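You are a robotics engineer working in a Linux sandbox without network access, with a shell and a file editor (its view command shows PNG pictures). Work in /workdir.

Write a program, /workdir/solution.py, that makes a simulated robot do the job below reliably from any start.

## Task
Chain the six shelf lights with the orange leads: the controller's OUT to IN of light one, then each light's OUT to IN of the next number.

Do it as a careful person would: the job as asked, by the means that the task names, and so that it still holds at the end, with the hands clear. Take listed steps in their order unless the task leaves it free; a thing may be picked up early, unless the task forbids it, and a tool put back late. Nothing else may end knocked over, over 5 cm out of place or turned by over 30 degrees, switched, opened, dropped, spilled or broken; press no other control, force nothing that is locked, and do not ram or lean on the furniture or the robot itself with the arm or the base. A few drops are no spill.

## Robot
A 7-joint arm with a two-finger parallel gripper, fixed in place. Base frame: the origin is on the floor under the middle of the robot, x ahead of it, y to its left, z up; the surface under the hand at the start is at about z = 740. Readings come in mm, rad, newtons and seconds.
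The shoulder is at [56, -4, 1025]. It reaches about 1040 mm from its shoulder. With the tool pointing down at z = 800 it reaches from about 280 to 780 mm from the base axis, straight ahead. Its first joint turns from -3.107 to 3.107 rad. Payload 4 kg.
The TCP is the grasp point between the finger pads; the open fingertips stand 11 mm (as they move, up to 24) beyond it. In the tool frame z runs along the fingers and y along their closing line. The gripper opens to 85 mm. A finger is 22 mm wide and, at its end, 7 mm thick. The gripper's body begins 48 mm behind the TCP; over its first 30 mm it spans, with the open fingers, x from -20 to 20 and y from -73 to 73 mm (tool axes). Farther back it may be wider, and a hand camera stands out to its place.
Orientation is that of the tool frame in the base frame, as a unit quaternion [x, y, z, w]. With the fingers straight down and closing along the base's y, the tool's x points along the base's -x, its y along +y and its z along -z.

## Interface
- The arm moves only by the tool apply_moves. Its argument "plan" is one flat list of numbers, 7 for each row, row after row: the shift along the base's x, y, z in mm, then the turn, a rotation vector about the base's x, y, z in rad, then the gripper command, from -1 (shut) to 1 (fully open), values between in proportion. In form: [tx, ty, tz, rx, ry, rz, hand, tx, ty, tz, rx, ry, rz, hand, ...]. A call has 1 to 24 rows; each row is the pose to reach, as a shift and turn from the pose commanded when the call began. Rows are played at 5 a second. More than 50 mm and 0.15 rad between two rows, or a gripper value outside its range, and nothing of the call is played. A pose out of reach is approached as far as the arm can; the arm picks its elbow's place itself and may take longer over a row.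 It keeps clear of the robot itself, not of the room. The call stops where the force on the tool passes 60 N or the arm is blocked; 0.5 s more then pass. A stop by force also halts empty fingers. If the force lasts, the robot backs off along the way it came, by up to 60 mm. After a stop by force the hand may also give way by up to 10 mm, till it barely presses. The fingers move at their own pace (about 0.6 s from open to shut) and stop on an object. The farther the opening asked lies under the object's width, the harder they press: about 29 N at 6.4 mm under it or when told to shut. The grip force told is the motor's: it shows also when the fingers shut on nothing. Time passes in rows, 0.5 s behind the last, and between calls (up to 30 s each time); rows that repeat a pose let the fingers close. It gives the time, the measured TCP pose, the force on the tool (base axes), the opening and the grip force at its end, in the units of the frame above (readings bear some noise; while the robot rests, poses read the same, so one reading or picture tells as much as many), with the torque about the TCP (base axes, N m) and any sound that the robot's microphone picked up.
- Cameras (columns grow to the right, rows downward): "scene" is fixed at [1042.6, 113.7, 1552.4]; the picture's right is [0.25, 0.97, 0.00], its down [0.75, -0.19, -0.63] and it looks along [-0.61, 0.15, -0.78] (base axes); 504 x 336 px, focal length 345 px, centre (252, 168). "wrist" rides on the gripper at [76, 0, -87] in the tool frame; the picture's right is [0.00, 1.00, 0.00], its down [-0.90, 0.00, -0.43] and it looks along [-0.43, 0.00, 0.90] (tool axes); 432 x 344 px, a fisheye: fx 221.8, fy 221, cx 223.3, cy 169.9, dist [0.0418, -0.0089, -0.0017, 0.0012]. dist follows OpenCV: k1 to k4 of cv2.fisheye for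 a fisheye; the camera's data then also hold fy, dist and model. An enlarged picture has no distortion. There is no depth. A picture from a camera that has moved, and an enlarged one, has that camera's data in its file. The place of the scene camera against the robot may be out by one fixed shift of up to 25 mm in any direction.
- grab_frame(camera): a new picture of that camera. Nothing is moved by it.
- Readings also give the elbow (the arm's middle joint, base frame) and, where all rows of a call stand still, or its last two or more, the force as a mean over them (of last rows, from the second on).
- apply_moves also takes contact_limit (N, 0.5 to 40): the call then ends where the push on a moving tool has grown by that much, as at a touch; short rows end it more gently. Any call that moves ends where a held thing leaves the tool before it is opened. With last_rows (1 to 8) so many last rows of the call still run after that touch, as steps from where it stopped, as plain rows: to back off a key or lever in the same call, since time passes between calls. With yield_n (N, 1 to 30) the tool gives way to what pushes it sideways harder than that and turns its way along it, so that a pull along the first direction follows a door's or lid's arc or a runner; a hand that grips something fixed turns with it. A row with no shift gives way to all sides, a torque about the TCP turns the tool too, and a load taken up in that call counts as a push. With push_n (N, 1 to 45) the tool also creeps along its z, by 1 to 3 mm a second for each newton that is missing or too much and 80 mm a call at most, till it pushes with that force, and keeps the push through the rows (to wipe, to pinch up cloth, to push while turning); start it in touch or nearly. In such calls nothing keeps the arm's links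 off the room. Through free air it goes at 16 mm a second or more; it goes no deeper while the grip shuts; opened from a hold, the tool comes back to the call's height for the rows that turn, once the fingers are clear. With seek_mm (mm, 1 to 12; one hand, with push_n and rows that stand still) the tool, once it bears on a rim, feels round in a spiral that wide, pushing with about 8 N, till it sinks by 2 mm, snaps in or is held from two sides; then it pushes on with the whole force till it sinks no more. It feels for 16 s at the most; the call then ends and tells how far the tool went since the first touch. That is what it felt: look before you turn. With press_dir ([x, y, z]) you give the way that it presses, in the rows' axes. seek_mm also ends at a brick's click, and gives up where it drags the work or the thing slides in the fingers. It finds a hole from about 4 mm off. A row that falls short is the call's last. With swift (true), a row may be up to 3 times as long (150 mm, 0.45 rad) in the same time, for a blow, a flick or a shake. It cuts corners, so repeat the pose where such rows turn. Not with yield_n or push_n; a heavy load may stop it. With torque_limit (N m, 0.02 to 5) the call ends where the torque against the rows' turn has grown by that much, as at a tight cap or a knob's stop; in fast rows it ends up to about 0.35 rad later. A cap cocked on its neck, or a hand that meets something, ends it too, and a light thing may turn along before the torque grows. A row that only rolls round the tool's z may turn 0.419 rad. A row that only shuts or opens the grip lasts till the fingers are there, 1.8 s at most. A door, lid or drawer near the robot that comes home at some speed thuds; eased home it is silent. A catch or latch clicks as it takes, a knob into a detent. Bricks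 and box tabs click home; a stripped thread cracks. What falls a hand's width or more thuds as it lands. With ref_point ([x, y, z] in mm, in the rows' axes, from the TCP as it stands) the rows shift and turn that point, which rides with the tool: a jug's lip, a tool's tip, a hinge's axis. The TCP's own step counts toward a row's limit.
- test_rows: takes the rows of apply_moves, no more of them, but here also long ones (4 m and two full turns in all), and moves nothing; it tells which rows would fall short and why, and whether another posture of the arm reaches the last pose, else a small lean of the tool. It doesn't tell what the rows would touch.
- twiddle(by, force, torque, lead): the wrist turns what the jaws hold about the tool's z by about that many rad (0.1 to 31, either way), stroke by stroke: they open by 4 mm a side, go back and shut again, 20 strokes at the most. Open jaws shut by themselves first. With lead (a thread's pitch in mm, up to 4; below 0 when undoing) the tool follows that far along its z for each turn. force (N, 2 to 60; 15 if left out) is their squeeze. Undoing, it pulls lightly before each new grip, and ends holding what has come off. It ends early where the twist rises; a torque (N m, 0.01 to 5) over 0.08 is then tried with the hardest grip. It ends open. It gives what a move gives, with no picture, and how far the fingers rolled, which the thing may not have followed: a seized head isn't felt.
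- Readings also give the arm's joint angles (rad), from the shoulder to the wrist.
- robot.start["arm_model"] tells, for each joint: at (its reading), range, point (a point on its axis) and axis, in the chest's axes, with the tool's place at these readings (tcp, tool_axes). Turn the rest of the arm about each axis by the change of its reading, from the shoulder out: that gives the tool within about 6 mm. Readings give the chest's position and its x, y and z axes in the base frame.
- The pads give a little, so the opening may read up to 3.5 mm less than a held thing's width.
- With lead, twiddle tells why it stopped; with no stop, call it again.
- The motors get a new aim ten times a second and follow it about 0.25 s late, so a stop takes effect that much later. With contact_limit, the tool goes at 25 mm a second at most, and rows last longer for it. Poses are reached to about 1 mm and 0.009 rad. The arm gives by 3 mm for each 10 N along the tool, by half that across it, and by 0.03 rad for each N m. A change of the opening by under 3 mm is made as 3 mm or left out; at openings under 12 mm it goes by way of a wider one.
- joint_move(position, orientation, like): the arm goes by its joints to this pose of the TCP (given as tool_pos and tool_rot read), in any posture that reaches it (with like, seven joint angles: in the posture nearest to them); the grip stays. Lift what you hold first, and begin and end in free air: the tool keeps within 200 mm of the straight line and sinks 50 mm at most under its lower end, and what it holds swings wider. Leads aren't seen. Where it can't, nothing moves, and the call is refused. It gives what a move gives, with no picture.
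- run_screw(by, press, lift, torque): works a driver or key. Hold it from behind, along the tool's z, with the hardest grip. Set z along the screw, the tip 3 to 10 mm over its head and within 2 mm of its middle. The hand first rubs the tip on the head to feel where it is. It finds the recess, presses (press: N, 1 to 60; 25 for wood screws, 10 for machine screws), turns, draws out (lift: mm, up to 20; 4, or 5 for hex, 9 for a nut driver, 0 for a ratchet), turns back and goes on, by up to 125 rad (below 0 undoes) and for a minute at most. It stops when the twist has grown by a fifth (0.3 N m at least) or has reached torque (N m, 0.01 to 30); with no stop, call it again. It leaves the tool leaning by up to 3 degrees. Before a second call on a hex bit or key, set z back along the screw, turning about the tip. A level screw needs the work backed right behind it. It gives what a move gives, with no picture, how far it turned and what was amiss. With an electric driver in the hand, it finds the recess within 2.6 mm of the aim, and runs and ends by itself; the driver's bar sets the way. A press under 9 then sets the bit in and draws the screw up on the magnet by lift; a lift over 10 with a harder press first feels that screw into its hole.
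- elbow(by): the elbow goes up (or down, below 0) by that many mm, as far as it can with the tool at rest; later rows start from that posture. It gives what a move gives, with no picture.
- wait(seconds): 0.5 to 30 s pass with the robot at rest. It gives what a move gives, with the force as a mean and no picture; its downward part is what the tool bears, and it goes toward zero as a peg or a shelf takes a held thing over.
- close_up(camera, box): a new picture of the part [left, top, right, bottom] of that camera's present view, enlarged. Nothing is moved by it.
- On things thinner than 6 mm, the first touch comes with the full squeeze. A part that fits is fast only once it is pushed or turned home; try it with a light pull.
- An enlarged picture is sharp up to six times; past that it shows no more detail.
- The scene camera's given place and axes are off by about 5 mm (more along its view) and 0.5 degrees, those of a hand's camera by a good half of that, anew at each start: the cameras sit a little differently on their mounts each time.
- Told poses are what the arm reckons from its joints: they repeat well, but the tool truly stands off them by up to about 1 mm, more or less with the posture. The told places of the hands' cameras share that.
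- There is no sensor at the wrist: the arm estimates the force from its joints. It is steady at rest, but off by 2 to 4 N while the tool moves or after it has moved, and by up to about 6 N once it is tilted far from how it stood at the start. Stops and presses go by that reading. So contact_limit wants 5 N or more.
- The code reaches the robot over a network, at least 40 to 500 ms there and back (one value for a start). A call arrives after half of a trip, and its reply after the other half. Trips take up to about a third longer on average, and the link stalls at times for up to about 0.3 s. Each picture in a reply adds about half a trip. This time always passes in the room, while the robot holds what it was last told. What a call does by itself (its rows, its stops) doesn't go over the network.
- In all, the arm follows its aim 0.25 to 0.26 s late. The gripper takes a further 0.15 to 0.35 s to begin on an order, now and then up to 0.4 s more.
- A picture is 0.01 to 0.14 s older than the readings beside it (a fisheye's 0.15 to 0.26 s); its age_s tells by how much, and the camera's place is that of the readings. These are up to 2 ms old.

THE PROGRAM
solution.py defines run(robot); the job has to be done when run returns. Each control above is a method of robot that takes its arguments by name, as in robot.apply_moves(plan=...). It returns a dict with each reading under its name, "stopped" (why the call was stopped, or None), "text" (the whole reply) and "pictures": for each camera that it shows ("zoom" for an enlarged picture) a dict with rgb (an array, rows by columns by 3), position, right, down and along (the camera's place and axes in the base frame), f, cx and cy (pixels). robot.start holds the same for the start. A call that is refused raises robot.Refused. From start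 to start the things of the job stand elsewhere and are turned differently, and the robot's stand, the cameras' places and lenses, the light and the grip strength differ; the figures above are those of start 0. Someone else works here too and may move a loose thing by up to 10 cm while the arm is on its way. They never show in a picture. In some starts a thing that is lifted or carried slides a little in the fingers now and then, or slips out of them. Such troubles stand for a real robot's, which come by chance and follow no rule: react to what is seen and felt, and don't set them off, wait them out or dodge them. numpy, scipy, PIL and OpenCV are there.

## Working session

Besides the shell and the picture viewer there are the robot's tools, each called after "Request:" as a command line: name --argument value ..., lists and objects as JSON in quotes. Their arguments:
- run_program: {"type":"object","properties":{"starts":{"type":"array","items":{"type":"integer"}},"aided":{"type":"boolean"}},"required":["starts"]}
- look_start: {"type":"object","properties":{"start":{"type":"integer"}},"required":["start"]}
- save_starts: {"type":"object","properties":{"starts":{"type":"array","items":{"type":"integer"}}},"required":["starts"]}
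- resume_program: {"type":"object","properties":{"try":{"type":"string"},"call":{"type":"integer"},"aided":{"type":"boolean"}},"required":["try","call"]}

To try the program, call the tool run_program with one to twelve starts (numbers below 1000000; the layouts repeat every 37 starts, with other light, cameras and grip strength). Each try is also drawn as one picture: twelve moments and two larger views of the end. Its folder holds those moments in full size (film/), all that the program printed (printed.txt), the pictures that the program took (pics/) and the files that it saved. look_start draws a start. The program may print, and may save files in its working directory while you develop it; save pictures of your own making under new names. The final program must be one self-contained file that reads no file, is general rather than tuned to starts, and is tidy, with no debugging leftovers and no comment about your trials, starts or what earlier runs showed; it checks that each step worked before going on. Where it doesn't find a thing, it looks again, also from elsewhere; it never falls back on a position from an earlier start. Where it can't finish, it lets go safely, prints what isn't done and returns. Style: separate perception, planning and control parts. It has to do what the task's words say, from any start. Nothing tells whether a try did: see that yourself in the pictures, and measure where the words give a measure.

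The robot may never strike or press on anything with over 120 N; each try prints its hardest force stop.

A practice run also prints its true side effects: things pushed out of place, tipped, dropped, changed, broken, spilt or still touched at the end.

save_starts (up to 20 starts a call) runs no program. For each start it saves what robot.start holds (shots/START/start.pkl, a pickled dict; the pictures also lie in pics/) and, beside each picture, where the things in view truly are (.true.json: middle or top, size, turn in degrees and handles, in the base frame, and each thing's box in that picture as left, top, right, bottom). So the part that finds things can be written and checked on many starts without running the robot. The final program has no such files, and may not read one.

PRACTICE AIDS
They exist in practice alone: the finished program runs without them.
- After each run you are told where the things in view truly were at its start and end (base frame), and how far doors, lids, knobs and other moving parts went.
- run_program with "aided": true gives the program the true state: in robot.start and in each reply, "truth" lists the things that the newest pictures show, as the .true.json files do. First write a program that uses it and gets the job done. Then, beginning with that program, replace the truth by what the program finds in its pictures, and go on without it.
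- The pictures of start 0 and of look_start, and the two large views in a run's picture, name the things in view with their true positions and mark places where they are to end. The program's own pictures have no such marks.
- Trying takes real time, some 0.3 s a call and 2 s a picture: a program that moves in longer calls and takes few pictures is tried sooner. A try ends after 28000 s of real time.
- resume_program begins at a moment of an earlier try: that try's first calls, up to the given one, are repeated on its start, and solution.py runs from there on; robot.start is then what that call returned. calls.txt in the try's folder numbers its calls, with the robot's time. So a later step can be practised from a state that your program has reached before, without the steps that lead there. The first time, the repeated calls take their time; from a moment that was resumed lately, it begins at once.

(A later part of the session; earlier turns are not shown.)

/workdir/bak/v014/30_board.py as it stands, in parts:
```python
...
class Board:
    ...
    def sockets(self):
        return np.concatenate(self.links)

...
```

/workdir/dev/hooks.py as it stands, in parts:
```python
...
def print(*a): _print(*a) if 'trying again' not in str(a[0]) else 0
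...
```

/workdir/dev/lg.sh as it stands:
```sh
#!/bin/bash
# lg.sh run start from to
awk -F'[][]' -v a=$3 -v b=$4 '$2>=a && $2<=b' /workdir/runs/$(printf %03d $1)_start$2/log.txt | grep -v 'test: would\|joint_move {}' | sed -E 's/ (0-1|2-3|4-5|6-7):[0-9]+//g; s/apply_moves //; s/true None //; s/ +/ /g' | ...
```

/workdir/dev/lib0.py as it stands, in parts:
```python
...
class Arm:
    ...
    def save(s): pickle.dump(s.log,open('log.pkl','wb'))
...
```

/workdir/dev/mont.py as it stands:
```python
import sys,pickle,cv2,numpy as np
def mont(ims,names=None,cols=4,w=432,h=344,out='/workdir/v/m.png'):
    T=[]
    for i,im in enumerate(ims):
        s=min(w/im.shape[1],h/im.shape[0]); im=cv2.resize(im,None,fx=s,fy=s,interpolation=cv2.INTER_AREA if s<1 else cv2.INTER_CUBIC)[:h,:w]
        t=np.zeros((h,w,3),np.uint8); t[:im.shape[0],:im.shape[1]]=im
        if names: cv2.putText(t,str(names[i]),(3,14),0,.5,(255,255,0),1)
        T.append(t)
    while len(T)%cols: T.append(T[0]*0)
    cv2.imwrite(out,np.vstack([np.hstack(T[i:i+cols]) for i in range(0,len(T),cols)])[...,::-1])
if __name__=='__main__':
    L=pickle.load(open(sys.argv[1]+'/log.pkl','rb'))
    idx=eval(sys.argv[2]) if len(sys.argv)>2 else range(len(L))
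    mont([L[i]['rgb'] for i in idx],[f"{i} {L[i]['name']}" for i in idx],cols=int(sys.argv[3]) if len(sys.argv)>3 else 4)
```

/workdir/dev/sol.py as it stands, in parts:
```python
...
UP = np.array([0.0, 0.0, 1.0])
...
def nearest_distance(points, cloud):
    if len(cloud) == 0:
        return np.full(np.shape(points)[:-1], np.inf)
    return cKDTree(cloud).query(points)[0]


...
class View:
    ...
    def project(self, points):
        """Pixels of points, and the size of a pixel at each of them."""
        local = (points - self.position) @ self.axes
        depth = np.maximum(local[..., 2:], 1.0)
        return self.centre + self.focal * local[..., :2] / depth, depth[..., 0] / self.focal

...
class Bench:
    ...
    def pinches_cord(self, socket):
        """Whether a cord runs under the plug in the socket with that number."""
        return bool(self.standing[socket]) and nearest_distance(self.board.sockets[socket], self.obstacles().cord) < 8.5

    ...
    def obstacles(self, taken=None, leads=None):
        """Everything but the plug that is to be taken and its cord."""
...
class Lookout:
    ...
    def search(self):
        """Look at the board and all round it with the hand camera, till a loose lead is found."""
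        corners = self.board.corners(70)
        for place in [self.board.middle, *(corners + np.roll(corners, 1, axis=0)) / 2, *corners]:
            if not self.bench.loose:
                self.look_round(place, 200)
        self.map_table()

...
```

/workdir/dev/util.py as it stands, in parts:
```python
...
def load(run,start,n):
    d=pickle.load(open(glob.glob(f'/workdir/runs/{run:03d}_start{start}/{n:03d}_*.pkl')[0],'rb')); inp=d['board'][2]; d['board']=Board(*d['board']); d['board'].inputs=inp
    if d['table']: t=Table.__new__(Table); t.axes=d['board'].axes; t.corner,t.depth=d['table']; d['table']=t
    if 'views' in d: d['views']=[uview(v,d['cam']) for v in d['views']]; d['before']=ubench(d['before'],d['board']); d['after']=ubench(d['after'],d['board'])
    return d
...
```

```bash
cd /workdir && cat dev/sh.py | head -50; cat dev/util.py | head -80; ls runs/029_start18514 | tail -20
```

```text
from util import *
import sys
r,s=int(sys.argv[1]),int(sys.argv[2]); ims=[];names=[]
for n in map(int,sys.argv[3:]):
    d=load(r,s,n)
    for i,v in enumerate(d.get('views') or [d.get('view') or d.get('wrist')]):
        ims.append(v.picture['rgb']); names.append(f'{n}.{i}')
mont(ims,names,3 if len(ims)>4 else 2)
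import sys,pickle,json,time,glob; sys.path.insert(0,'/workdir/dev')
from sol import *
from mont import mont
np.set_printoptions(precision=1,suppress=True,linewidth=200)
def true_plugs(T): return [t for t in T if t['name']=='orange plug']
def cmp(p,T):
    T=true_plugs(T)
    if not T: return 'no truth'
    t=min(T,key=lambda t:norm(np.array(t['centre'])-p.centre)); e=p.centre-t['centre']
    if norm(e)>15: return 'NONE'
    return f"err {e} along {e@p.direction:.1f} dyaw {(bearing(p.direction)/DEG-t['yaw']+45)%90-45:.0f} tilt {np.arccos(abs(p.direction[2]))/DEG:.0f}/{t.get('tilt')}"
def draw(v,plugs=(),leads=(),cloud=None,k=2):
    im=cv2.resize(np.clip(v.rgb,0,255).astype(np.uint8),None,fx=k,fy=k,interpolation=cv2.INTER_CUBIC)
    P=lambda x:np.round((v.project(np.array(x))[0]+.5)*k-.5).astype(np.int32)
    if cloud is not None:
        for q in P(cloud): cv2.circle(im,tuple(map(int,q)),0,(255,255,255))
    for n,l in enumerate(leads): cv2.polylines(im,[P(l.cord)],False,[(0,255,0),(0,255,255),(255,0,255),(0,0,255),(255,255,255),(255,255,0)][n%6])
    for p in plugs:
        for z in (BODY_FRONT,BODY_REAR): cv2.polylines(im,[P(p.centre+np.array([[6,6,z],[6,-6,z],[-6,-6,z],[-6,6,z]])@p.axes.T)],True,(0,0,255))
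        cv2.polylines(im,[P(p.point(np.array([0,22.])))],False,(0,255,0)); cv2.putText(im,f'{p.misfit:.2f}',tuple(map(int,P(p.centre)+12)),0,.6,(255,255,255),1)
    return im
def uview(d,cam):
    h=d['hand']; return View(d['picture'],*cam,h and (Pose(h[0],*h[1]),h[2]))
def ubench(d,board):
    b=Bench(board); P=lambda p:p and Plug(*p)
    b.standing=[P(p) for p in d['standing']]; b.strays=[P(p) for p in d['strays']]; b.leads=[Lead(tuple(map(P,ps)),c,x) for ps,c,x in d['leads']]; return b
def load(run,start,n):
    d=pickle.load(open(glob.glob(f'/workdir/runs/{run:03d}_start{start}/{n:03d}_*.pkl')[0],'rb')); inp=d['board'][2]; d['board']=Board(*d['board']); d['board'].inputs=inp
    if d['table']: t=Table.__new__(Table); t.axes=d['board'].axes; t.corner,t.depth=d['table']; d['table']=t
    if 'views' in d: d['views']=[uview(v,d['cam']) for v in d['views']]; d['before']=ubench(d['before'],d['board']); d['after']=ubench(d['after'],d['board'])
    return d
def zooms(run,start):
    G=[]
    for f in sorted(glob.glob(f'/workdir/runs/{run:03d}_start{start}/pics/*zoom.json')):
        p={k:(np.array(v) if isinstance(v,list) else v) for k,v in json.load(open(f)).items()}; p['rgb']=cv2.imread(f[:-4]+'png')[...,::-1]
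        if G and norm(G[-1][0]['position']-p['position'])<.5 and p['position'][2]<1300: G[-1].append(p)
        else: G.append([p])
    return [stitch(g) for g in G]
def calpics(run,start):
    Z=zooms(run,start); n=[i for i,p in enumerate(Z) if p['position'][2]>1300]; return Z[0],Z[1:n[1]]
030_look.pkl
031_aim.pkl
032_held.pkl
033_look.pkl
034_aim.pkl
035_held.pkl
036_look.pkl
037_aim.pkl
038_held.pkl
039_look.pkl
040_look.pkl
041_look.pkl
calls.txt
end.png
film
film.png
log.txt
pics
printed.txt
solution.py
```

```bash
cd /workdir; cd dev; python3 sh.py 29 18514 35 36 41
```

```text
Traceback (most recent call last):
  File "/workdir/dev/sh.py", line 7, in <module>
    ims.append(v.picture['rgb']); names.append(f'{n}.{i}')
               ^^^^^^^^^
AttributeError: 'dict' object has no attribute 'picture'
```

View /workdir/v/m.png

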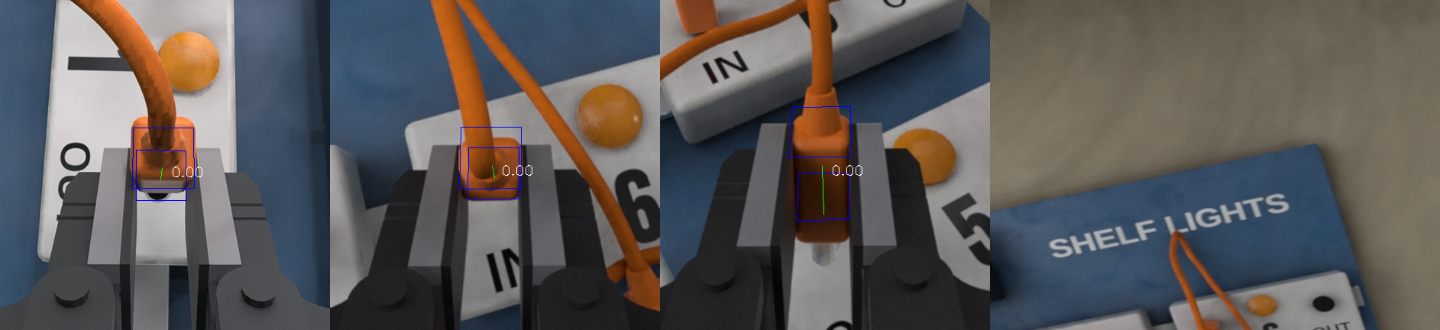

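```bash
cd /workdir/dev; cat > t50.py <<'E'
from util import *
r,s,k=map(int,sys.argv[1:4]); ims=[];names=[]
for n in map(int,sys.argv[4:]):
    d=load(r,s,n); b=d['board']
    print(n,[p and round(p.centre[2],1) for p in d['after'].standing], d['after'].pinches_cord(k), nearest_distance(b.sockets[k], d['after'].obstacles().cord))
    for i,v in enumerate(d['views']):
        px,sz=v.project(b.sockets[k]+UP*12); h=int(45/sz)
        im=cv2.getRectSubPix(np.ascontiguousarray(v.picture['rgb']),(2*h,2*h),tuple(map(float,px)))
        ims.append(cv2.resize(im,(360,360),interpolation=cv2.INTER_CUBIC)); names.append(f'{n}.{i}')
mont(ims,names,4)
E
python3 t50.py 29 18514 10 36 39 41
```

```text
36 [np.float64(789.7), np.float64(789.3), np.float64(790.2), np.float64(789.1), np.float64(790.2), np.float64(789.7), np.float64(788.9), np.float64(789.9), np.float64(790.0), np.float64(789.9), np.float64(792.8), None] False 36.400395539149734
39 [np.float64(789.7), np.float64(789.3), np.float64(790.2), np.float64(789.1), np.float64(789.3), np.float64(790.3), np.float64(790.2), np.float64(790.1), np.float64(789.8), np.float64(789.7), np.float64(792.0), np.float64(789.9)] False 38.61165190571892
41 [np.float64(790.5), np.float64(791.1), np.float64(788.9), np.float64(789.8), np.float64(790.6), np.float64(790.3), np.float64(790.2), np.float64(789.8), np.float64(790.7), np.float64(790.2), np.float64(792.6), np.float64(790.2)] False 36.222863545368575
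```

View /workdir/v/m.png

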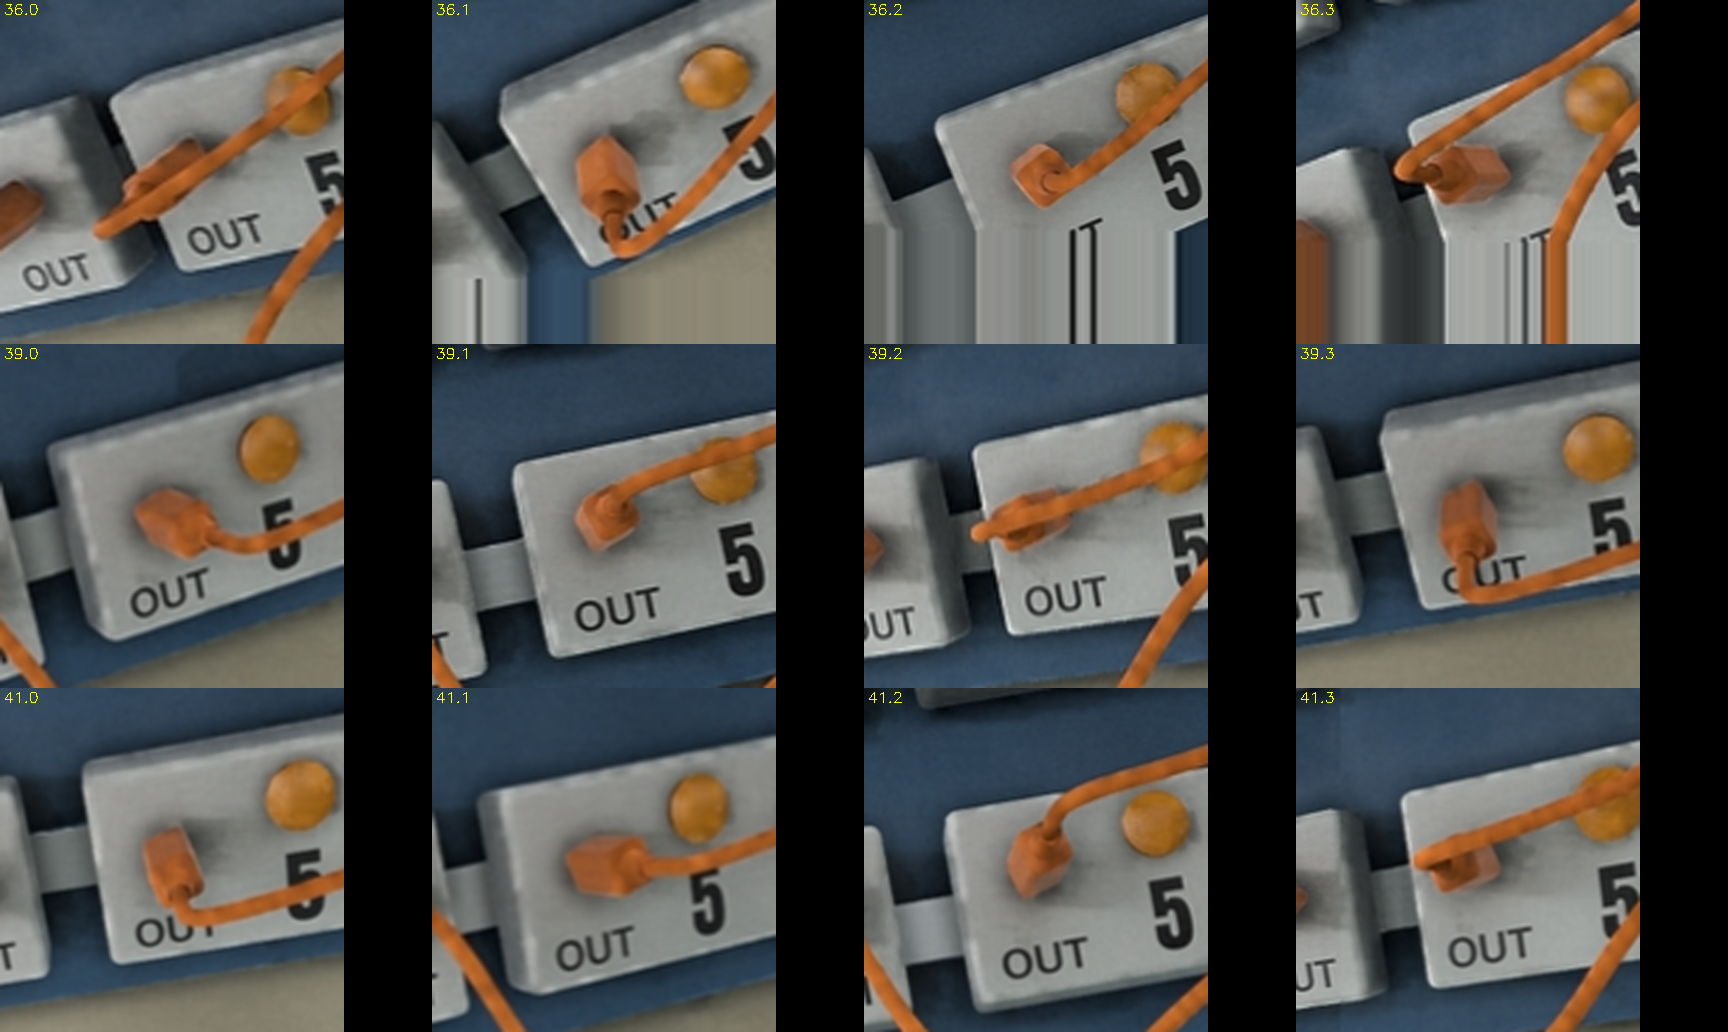

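```bash
cd /workdir/dev; cat > t51.py <<'E'
from util import *
import re
rows=[]
for f in sorted(sum((glob.glob(f'/workdir/runs/{r:03d}_start*/log.txt') for r in map(int,sys.argv[1:])),[])):
    r,s=f.split('/')[3].split('_start'); snaps={}; looks=[]
    for l in open(f):
        m=re.search(r'plan \w+ .*-> (\d+) ',l)
        if m: k=int(m[1])
        m=re.search(r'look (\d+)',l)
        if m: looks.append(int(m[1]))
        if 'heard: snap' in l:
            F=eval(re.search(r'F (\[.*?\])',l)[1]); lim=re.search(r"contact_limit': ([\d.]+)",l)
            snaps[k]=(F[2],lim and float(lim[1]),looks[-1])
    H={}
    for n in looks:
        d=pickle.load(open(glob.glob(f'/workdir/runs/{r}_start{s}/{n:03d}_*.pkl')[0],'rb'))
        for k,(a,b) in enumerate(zip(d['after']['standing'],d['before']['standing'])):
            if a and k in snaps and n>snaps[k][2] and (not b or a[0][2]!=b[0][2]): H.setdefault(k,[]).append(a[0][2])
    top=d['board'][0][0][2]
    med=np.median([np.median(h) for h in H.values()])
    for k in H: rows.append((int(r),int(s),k,*snaps[k][:2],np.median(H[k])-med,H[k][-1]-med,H[k][0]-med,len(H[k]),med-top))
R=np.array(rows,float); np.save('/tmp/R.npy',R)
print(len(R),'sd',R[:,5:8].std(axis=0),'med-top',np.unique(R[:,9].round(1)))
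print('lowest F');print(R[np.argsort(R[:,3])[:14]])
print('highest');print(R[np.argsort(-R[:,5])[:14]])
print('highest last');print(R[np.argsort(-R[:,6])[:8]])
print('F pct',np.percentile(R[:,3],[1,5,25,50,75,95]), Counter(R[:,4][np.isfinite(R[:,4])]), np.isnan(R[:,4]).sum())
E
python3 t51.py 28 29
```

```text
288 sd [0.5 0.7 0.6] med-top [11.2 11.7 11.9 12.  12.1 12.2 12.3 12.4 12.5 12.6 12.8 13.  13.9]
lowest F
[[   29.  18514.     10.    -10.3    40.      2.1     2.4     2.6     4.     12.8]
 [   28.     15.     11.     -6.7    24.      0.1    -0.3     0.5     2.     12.5]
 [   29.  18522.     11.     -6.4    24.     -0.      0.2    -0.7     3.     12.3]
 [   29.  18519.      4.     -6.1    24.     -0.2    -0.7    -1.      6.     13. ]
 [   28.     20.      2.     -5.3    24.      0.     -0.3     0.4     6.     12.6]
 [   28.     23.      3.     -5.2    24.      0.3     0.3     0.8     8.     11.2]
 [   28.     15.      2.     -5.1    24.      0.4     0.7     0.4     8.     12.5]
 [   28.     20.      0.     -4.5    24.      0.3     1.1     0.4     9.     12.6]
 [   29.  18520.      6.     -4.5    24.      0.3    -0.7     0.5     6.     12.4]
 [   28.     12.      7.     -3.9    24.     -0.1    -0.2    -0.2     9.     12. ]
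 [   28.     13.     10.     -2.2    24.      0.5     0.6     0.4     2.     12.5]
 [   29.  18513.     10.     -1.8    24.      0.2     0.5     0.3     4.     12.6]
 [   28.     13.      9.     -1.4    24.     -0.2    -0.1    -1.      4.     12.5]
 [   28.     20.      7.     -1.4    24.     -0.4    -0.4    -0.2     9.     12.6]]
highest
[[   29.  18514.     10.    -10.3    40.      2.1     2.4     2.6     4.     12.8]
 [   28.     23.      0.     -0.1    24.      1.7     1.5     2.      4.     11.2]
 [   29.  18515.      0.     -0.7    24.      1.5     2.      1.5     9.     13.9]
 [   29.  18515.     10.      2.1    24.      1.2     1.4     0.3     3.     13.9]
 [   28.     16.      6.      2.9    24.      1.2     1.      1.3     5.     11.7]
 [   28.     12.      8.      2.5    40.      1.2     1.6     1.2     7.     12. ]
 [   29.  18512.      8.      0.     24.      1.1     1.3     1.4     6.     12. ]
 [   29.  18519.     10.      0.5    24.      1.1     1.2     1.1     2.     13. ]
 [   29.  18521.     10.      0.3    24.      1.1     1.2     0.9     3.     11.9]
 [   29.  18523.      0.      2.8    24.      1.1     1.1     1.6     7.     12.3]
 [   28.     21.     11.      4.     24.      1.1    -0.1     1.1     3.     12.2]
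 [   28.     17.     10.     -0.7    24.      1.      1.2     0.8     2.     12.1]
 [   29.  18515.     11.      2.7    24.      1.      1.2     0.8     2.     13.9]
 [   29.  18520.      0.      3.     24.      0.9     0.9     0.9    11.     12.4]]
highest last
[[   29.  18514.     10.    -10.3    40.      2.1     2.4     2.6     4.     12.8]
 [   28.     18.      4.      1.7    24.      0.1     2.3    -0.5     8.     12.3]
 [   29.  18515.      0.     -0.7    24.      1.5     2.      1.5     9.     13.9]
 [   28.     17.      0.      3.4    24.      0.9     1.7     2.5     6.     12.1]
 [   29.  18522.      1.      0.6    24.      0.      1.7    -0.1     7.     12.3]
 [   28.     12.      8.      2.5    40.      1.2     1.6     1.2     7.     12. ]
 [   28.     23.      0.     -0.1    24.      1.7     1.5     2.      4.     11.2]
 [   28.     23.      9.     -0.2    24.      0.7     1.5     0.5     4.     11.2]]
F pct [-6.1 -1.3  0.4  1.8  3.1  4.8] Counter({np.float64(24.0): 271, np.float64(40.0): 17}) 0
```

```bash
cd /workdir; W=170 N=75 dev/lg.sh 29 18516 700 1200 | grep -v "down 10 None"
```

```text
[704] {'contact_limit': 6} [592.4, 415.8, 818.1] F [2.7, 0.7, 0.9] gap 11.9 ["stopped in row 14
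[704] down 14 6 True [ 0.6 -0.5 -4.3]
[713] {'contact_limit': 24.0} [587.0, 412.7, 808.5] F [-0.1, 0.1, 0.1] gap 11.9 ['heard: snap', "stopped in row 18
[713] down 40 24.0 True [ 0.6 -0.4 -7.5]
[730] look 30 4 xxxxxx...... 5-4:14 (-60,163,6)-(-24,-123,6):13 (417,210,6)-(409,-77,6):1 (442,15,6)-(516,293,6):2 strays []
[730] plan open 6.99 grip [ -24 -123 6] pitch 0 c 1.33 slant -60 az 7 roll 0 -> 7 az 98 aside 1 spot ([-17, -150], 135)
[748] aim 31 [ 0. -0.6 -0. ] -
[795] held 32 [-0. -0. 24.4] -60 gap 11.9
[801] {'contact_limit': 6} [473.1, 398.7, 811.6] F [0.3, 0.9, -1.0] gap 11.9 ["stopped in row 19
[801] down 14 6 True [ 0.3 -0.2 -6.9]
[882] FAIL the plug does not find its socket (array([483.2, 410.3, 811.8]), 11.9)
[968] BOARD MOVED [0.1 6.7 0. ] -1.26
[968] look 33 5 xxxxxx...... (418,211,6)-(417,-77,6):1 (448,16,6)-(515,296,6):2 strays [(137, -132, 6)]
[983] look 34 3 xxxxxx...... (137,-132,6)-(-59,-112,6):5 (418,211,6)-(417,-77,6):1 (448,16,6)-(515,296,6):2 strays []
[983] plan open 5.39 grip [ 137 -132 6] pitch 0 c 0.49 slant 35 az -98 roll 0 -> 7 az -69 aside 1 spot ([-14, -153], 137)
[1002] aim 35 [ 0.5 -0.1 0. ] -
[1008] FAIL the fingers did not close on the plug's body (array([360.2, 343.5, 766.4]), 17.3)
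[1026] look 36 5 xxxxxx...... (-59,-112,6)-(137,-132,6):5 (418,211,6)-(417,-77,6):1 (448,16,6)-(515,296,6):2 strays []
[1026] plan open 5.42 grip [ 137 -132 6] pitch 0 c 0.52 slant -42 az 82 roll 0 -> 7 az 111 aside 1 spot ([-14, -153], 137)
[1044] aim 37 [ 1.2 -2.3 0. ] -
[1050] FAIL the fingers did not close on the plug's body (array([361.1, 341.2, 767.2]), 17.3)
[1074] look 38 5 xxxxxx...... (-59,-112,6)-(136,-132,6):6 (418,211,6)-(417,-77,6):1 (448,16,6)-(515,296,6):2 strays []
[1074] plan open 6.11 grip [ -59 -112 6] pitch 0 c 0.75 slant 50 az 8 roll 0 -> 7 az -93 aside 1 spot ([-14, -153], 137)
[1093] aim 39 [ 2.3 -0.4 -0. ] -
[1129] held 40 [-1.8 0. 25. ] 50 gap 11.9
[1135] {'contact_limit': 6} [479.9, 414.1, 814.6] F [1.5, 1.8, -0.6] gap 11.9 ["stopped in row 18
[1135] down 14 6 True [ 0.3 0. -5.5]
[1143] {'contact_limit': 24.0} [474.9, 408.7, 805.1] F [0.6, 0.7, 0.1] gap 11.9 ['heard: snap', "stopped in row 14
[1143] down 40 24.0 True [ 0.4 -0.5 -7.5]
[1159] look 41 4 xxxxxx.x.... 7-(90,-100,11):7 (418,211,6)-(417,-77,6):1 (448,16,6)-(515,296,6):2 strays []
[1159] plan close 9.71 grip [ 90 -100 11] pitch 38 c 0.78 slant 30 az 164 roll 0 -> 6 az -81 aside 22 spot None
[1175] aim 42 [1.6 0.6 0. ] -
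[1182] FAIL the fingers did not close on the plug's body (array([369.8, 389.6, 772. ]), 2.9)
```

```bash
cd /workdir/dev; cat t27.py; python3 t27.py 29,18516,32 29,18517,50 29,18514,35 29,18516,40; cd ..; W=150 N=30 dev/lg.sh 29 18516 800 900; W=170 N=50 dev/lg.sh 29 18513 985 1110; 
```

```text
from util import *
def heldv(r,s,n):
    d=load(r,s,n); v=uview(d['wrist'],d['cam']); pose=v.hand[0]; p=Plug(*d['held']).in_base(pose); b=d['board']
    so=b.sockets[norm(b.sockets-p.point(PIN_TIP)).argmin()]; return d,v,pose,p,so
if __name__=='__main__':
  ims=[];names=[]
  for a in sys.argv[1:]:
    r,s,n=map(int,a.split(',')); d,v,pose,p,so=heldv(r,s,n); im=draw(v,[p],k=1)
    cv2.polylines(im,[np.rint(v.project(ring(so,4.5,24))[0]).astype(np.int32)],True,(255,0,255)); ims.append(im); names.append(a)
  mont(ims,names,4)
[801] {'contact_limit': 6} [473.1, 398.7, 811.6] F [0.3, 0.9, -1.0] gap 11.9 ["stopped in row 19
[801] down 14 6 True [ 0.3 -0.2 -6.9]
[806] down 10 None False [ 0.2 0.1 -3.8]
[810] down 10 None False [ 0.6 -0.9 -3.5]
[815] down 10 None False [ 0.3 -0.3 -3.8]
[820] down 10 None False [ 0. -0.2 -4.1]
[824] down 10 None False [ 0.2 0. -4.5]
[829] down 10 None False [ 0.4 0. -3. ]
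[833] down 10 None False [-0.1 -0.1 -4.4]
[838] down 10 None False [ 0. 0.1 -4.4]
[843] down 10 None False [ 0. 0.1 -3.5]
[847] down 10 None False [ 0.7 0.9 -5.3]
[852] down 10 None False [ 0.3 -0.2 -3.5]
[857] down 10 None False [-0.5 -0.1 -4.2]
[861] down 10 None False [ 0. 0. -4.3]
[866] down 10 None False [ 0.3 -0.1 -3.5]
[872] down 10 None False [ 0.2 0. -4.6]
[877] down 10 None False [ 0.5 0. -4.5]
[882] down 10 None False [ 2.2 1.8 -3.2]
[882] FAIL the plug does not find its socket (array([483.2, 410.3, 811.8]), 11.9)
[995] look 37 4 xxxxxxxxxxx. (443,142,8)-10:7 8-9:12 strays []
[995] plan close 2.29 grip [443 142 8] pitch 2 c 0.52 slant 42 az -44 roll 0 -> 11 az 52 aside 0 spot None
[1004] aim 38 [-0.5 0.3 -0. ] -
[1024] {'contact_limit': 14.0} [626.9, 241.0, 963.7] F [-1.2, 0.1, 1.0] gap 11.9 ['out of reach, approached as far as the arm can: row 1 (row 1: joint 6, 7 at its end (1 
[1024] FAIL the plug's way is blocked (array([626.9, 241. , 963.7]), 11.9)
[1028] {} [625.3, 241.0, 977.7] F [-1.0, 0.9, -1.3] gap 11.9 ['out of reach, approached as far as the arm can: row 1 (row 1: joint 6, 7 at its end (1 is at the shoulder);
[1029] {} [625.3, 241.0, 977.7] F [-1.0, 0.8, -1.0] gap 20.9 ['heard: thud']
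[1042] look 39 5 xxxxxxxxxxx. 10-(367,190,26):10 8-9:12 strays []
[1042] plan close 0.81 grip [367 190 26] pitch 34 c 0.34 slant 35 az 24 roll -12 -> 11 az 76 aside 0 spot None
[1059] aim 40 [-0.9 -0.7 -0. ] -
[1084] held 41 [ 0.4 0. 20.4] 35 gap 11.9
[1090] {'contact_limit': 6} [581.3, 282.4, 815.3] F [-2.5, 0.1, -1.0] gap 11.9 ["stopped in row 15
[1090] down 14 6 True [ 0.1 0.1 -4.8]
[1095] down 10 None False [ 0.7 0.1 -6.9]
[1098] {'contact_limit': 24.0} [587.1, 285.8, 805.7] F [-0.7, 1.4, -1.3] gap 11.9 ['heard: snap', "stopped in row 14
[1098] down 40 24.0 True [-0.4 0.4 -6.5]
```

View /workdir/v/m.png

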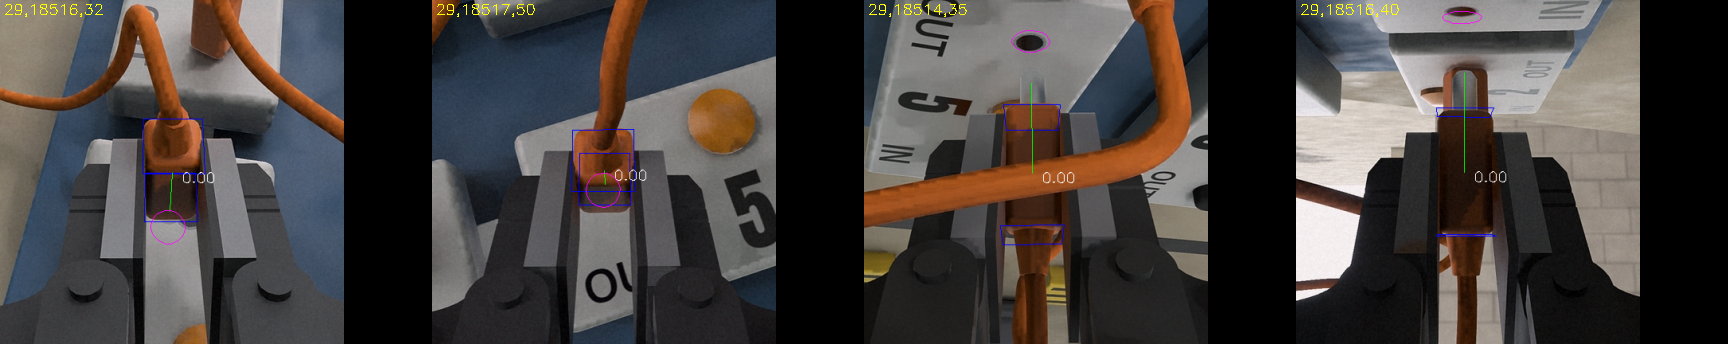

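```bash
cd /workdir; W=170 N=32 dev/lg.sh 29 18515 180 420; cd dev; python3 t50.py 29 18515 0 7 10 2>&1 | sed 's/np.float64//g' | tail -3
```

```text
[185] look 5 4 ............ (-48,-170,6)-(239,-179,6):1 (244,-126,6)-(-41,-128,6):2 (430,-40,12)-(428,244,12):2 (416,-122,6)-(400,162,12):2 (53,-91,6)-(339,-86,6):1 (-84,
[185] plan open 9.24 grip [-84 138 6] pitch 0 c 0.56 slant 30 az -4 roll 0 -> 1 az -83 aside 0 spot ([-168, -36], 127)
[209] aim 6 [-0.3 2.5 0. ] -
[245] held 7 [-5.8 -0. 23.7] 30 gap 12.0
[251] {'contact_limit': 6} [457.4, 564.7, 816.6] F [-3.4, 0.8, -0.2] gap 12.0 ["stopped in row 18
[251] down 14 6 True [ 0.3 0.1 -4.4]
[256] down 10 None False [ 0. -0.9 -5.4]
[259] {'contact_limit': 24.0} [452.6, 559.4, 809.6] F [-2.9, -0.4, -3.7] gap 12.0 ["stopped in row 14
[259] down 40 24.0 True [ 0.2 0.2 -5.2]
[264] {'contact_limit': 40.0} [453.0, 559.2, 806.9] F [-3.4, -1.2, 0.9] gap 12.0 ['heard: snap', "stopped in row 21
[264] down 40 40.0 True [ 0.4 -0.2 -2.7]
[285] look 8 4 .x.......... 1-(-172,-45,8):7 (-48,-170,6)-(239,-179,6):1 (244,-126,6)-(-41,-128,6):2 (430,-40,12)-(428,244,12):2 (416,-122,6)-(400,162,12):2 (53,-91,6)-(3
[285] plan close 7.27 grip [-172 -45 8] pitch 3 c 1.41 slant -60 az -32 roll 0 -> 0 az -49 aside 0 spot None
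[293] aim 9 [ 1.8 0.2 -0.1] -
[323] held 10 [-2.1 -0. 22.3] -60 gap 12.0
[328] {'contact_limit': 6} [485.3, 627.4, 814.4] F [-0.3, -0.9, 2.6] gap 12.0 ["stopped in row 13
[328] down 14 6 True [-0.6 0.1 -2. ]
[332] down 10 None False [-0.5 0.6 -6.2]
[336] {'contact_limit': 24.0} [484.7, 621.9, 806.5] F [1.6, 1.2, -0.7] gap 12.0 ['heard: snap', "stopped in row 15
[336] down 40 24.0 True [-0.7 -0.1 -6. ]
[352] look 11 4 xx.......... 1-0:17 (-48,-170,6)-(239,-179,6):1 (244,-126,6)-(-41,-128,6):2 (430,-40,12)-(428,244,12):2 (416,-122,6)-(400,162,12):2 (53,-91,6)-(339,-86,6)
[352] plan open 3.96 grip [ -48 -170 6] pitch 0 c 0.49 slant 35 az 88 roll 0 -> 3 az -57 aside 0 spot ([-144, -153], 137)
[363] aim 12 [ 0.2 0. -0. ] -
[398] held 13 [-4.7 -0. 23.8] 35 gap 12.0
[404] {'contact_limit': 6} [392.6, 511.3, 815.5] F [-0.9, 0.6, 0.1] gap 12.0 ["stopped in row 16
[404] down 14 6 True [ 0.2 0.1 -4.4]
[409] down 10 None False [-0.2 0.2 -7.5]
[413] {'contact_limit': 24.0} [391.3, 504.9, 806.0] F [-2.6, -2.1, 1.8] gap 12.0 ['heard: snap', "stopped in row 15
[413] down 40 24.0 True [ 0.6 0.2 -6.1]
    print(n,[p and round(p.centre[2],1) for p in d['after'].standing], d['after'].pinches_cord(k), nearest_distance(b.sockets[k], d['after'].obstacles().cord))
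                                                 ~^^^^^^^^^
KeyError: 'after'
```

```bash
cd /workdir/dev; python3 t50.py 29 18515 0 11 14 2>&1 | sed 's/np.float64//g' | tail -3; cat > t52.py <<'E'
# depth from rim touch to end of the snapping push, vs seen height
from util import *
import re
R=np.load('/tmp/R.npy'); out=[]
for f in sorted(sum((glob.glob(f'/workdir/runs/{r:03d}_start*/log.txt') for r in (28,29)),[])):
    r,s=map(int,f.split('/')[3].split('_start')); D={}
    for l in open(f):
        m=re.search(r'plan (\w+) .*slant (-?\d+) .*-> (\d+) ',l)
        if m: k=int(m[3]); sl=int(m[2]); rim=np.nan
        if "contact_limit': 6}" in l: rim=eval(re.search(r'\} (\[.*?\])',l)[1])[2]
        if 'heard: snap' in l: D[k]=(rim-eval(re.search(r'\} (\[.*?\])',l)[1])[2],sl)
    for k,(d,sl) in D.items():
        row=R[(R[:,0]==r)&(R[:,1]==s)&(R[:,2]==k)][0]; out.append((r,s,k,sl,d,row[3],row[5]))
O=np.array(out); O=O[np.isfinite(O[:,4])]
print(np.percentile(O[:,4],[1,5,25,50,75,95,99])); print(O[np.argsort(O[:,4])[:14]])
E
python3 t52.py
```

```text
11 [(791.8), (789.6), None, None, None, None, None, None, None, None, None, None] False 25.64135718277361
14 [(791.8), (789.6), None, (791.3), None, None, None, None, None, None, None, None] False 25.64135718277361
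[ 8.5  9.1  9.4  9.6  9.7 10.1 13. ]
[[   29.  18515.      0.    -60.      7.9    -0.7     1.5]
 [   29.  18514.      0.    -60.      8.2     3.5     0.3]
 [   28.     20.      6.     50.      8.5    -0.5     0.8]
 [   29.  18512.      8.     35.      8.5     0.      1.1]
 [   29.  18519.      4.    -52.      8.7    -6.1    -0.2]
 [   28.     23.     10.    -52.      8.7    -0.3    -0.2]
 [   28.     16.      6.     42.      8.8     2.9     1.2]
 [   28.     17.     11.    -42.      8.8    -0.1     0.3]
 [   29.  18522.     10.     35.      8.8     1.     -0.1]
 [   28.     13.      7.    -42.      8.9    -0.3     0.2]
 [   28.     15.     10.     42.      8.9     2.4     0.3]
 [   29.  18519.      5.     35.      9.      0.6     0.2]
 [   28.     14.      5.     35.      9.      2.7    -0. ]
 [   28.     18.      1.     35.      9.      3.7    -0.2]]
```

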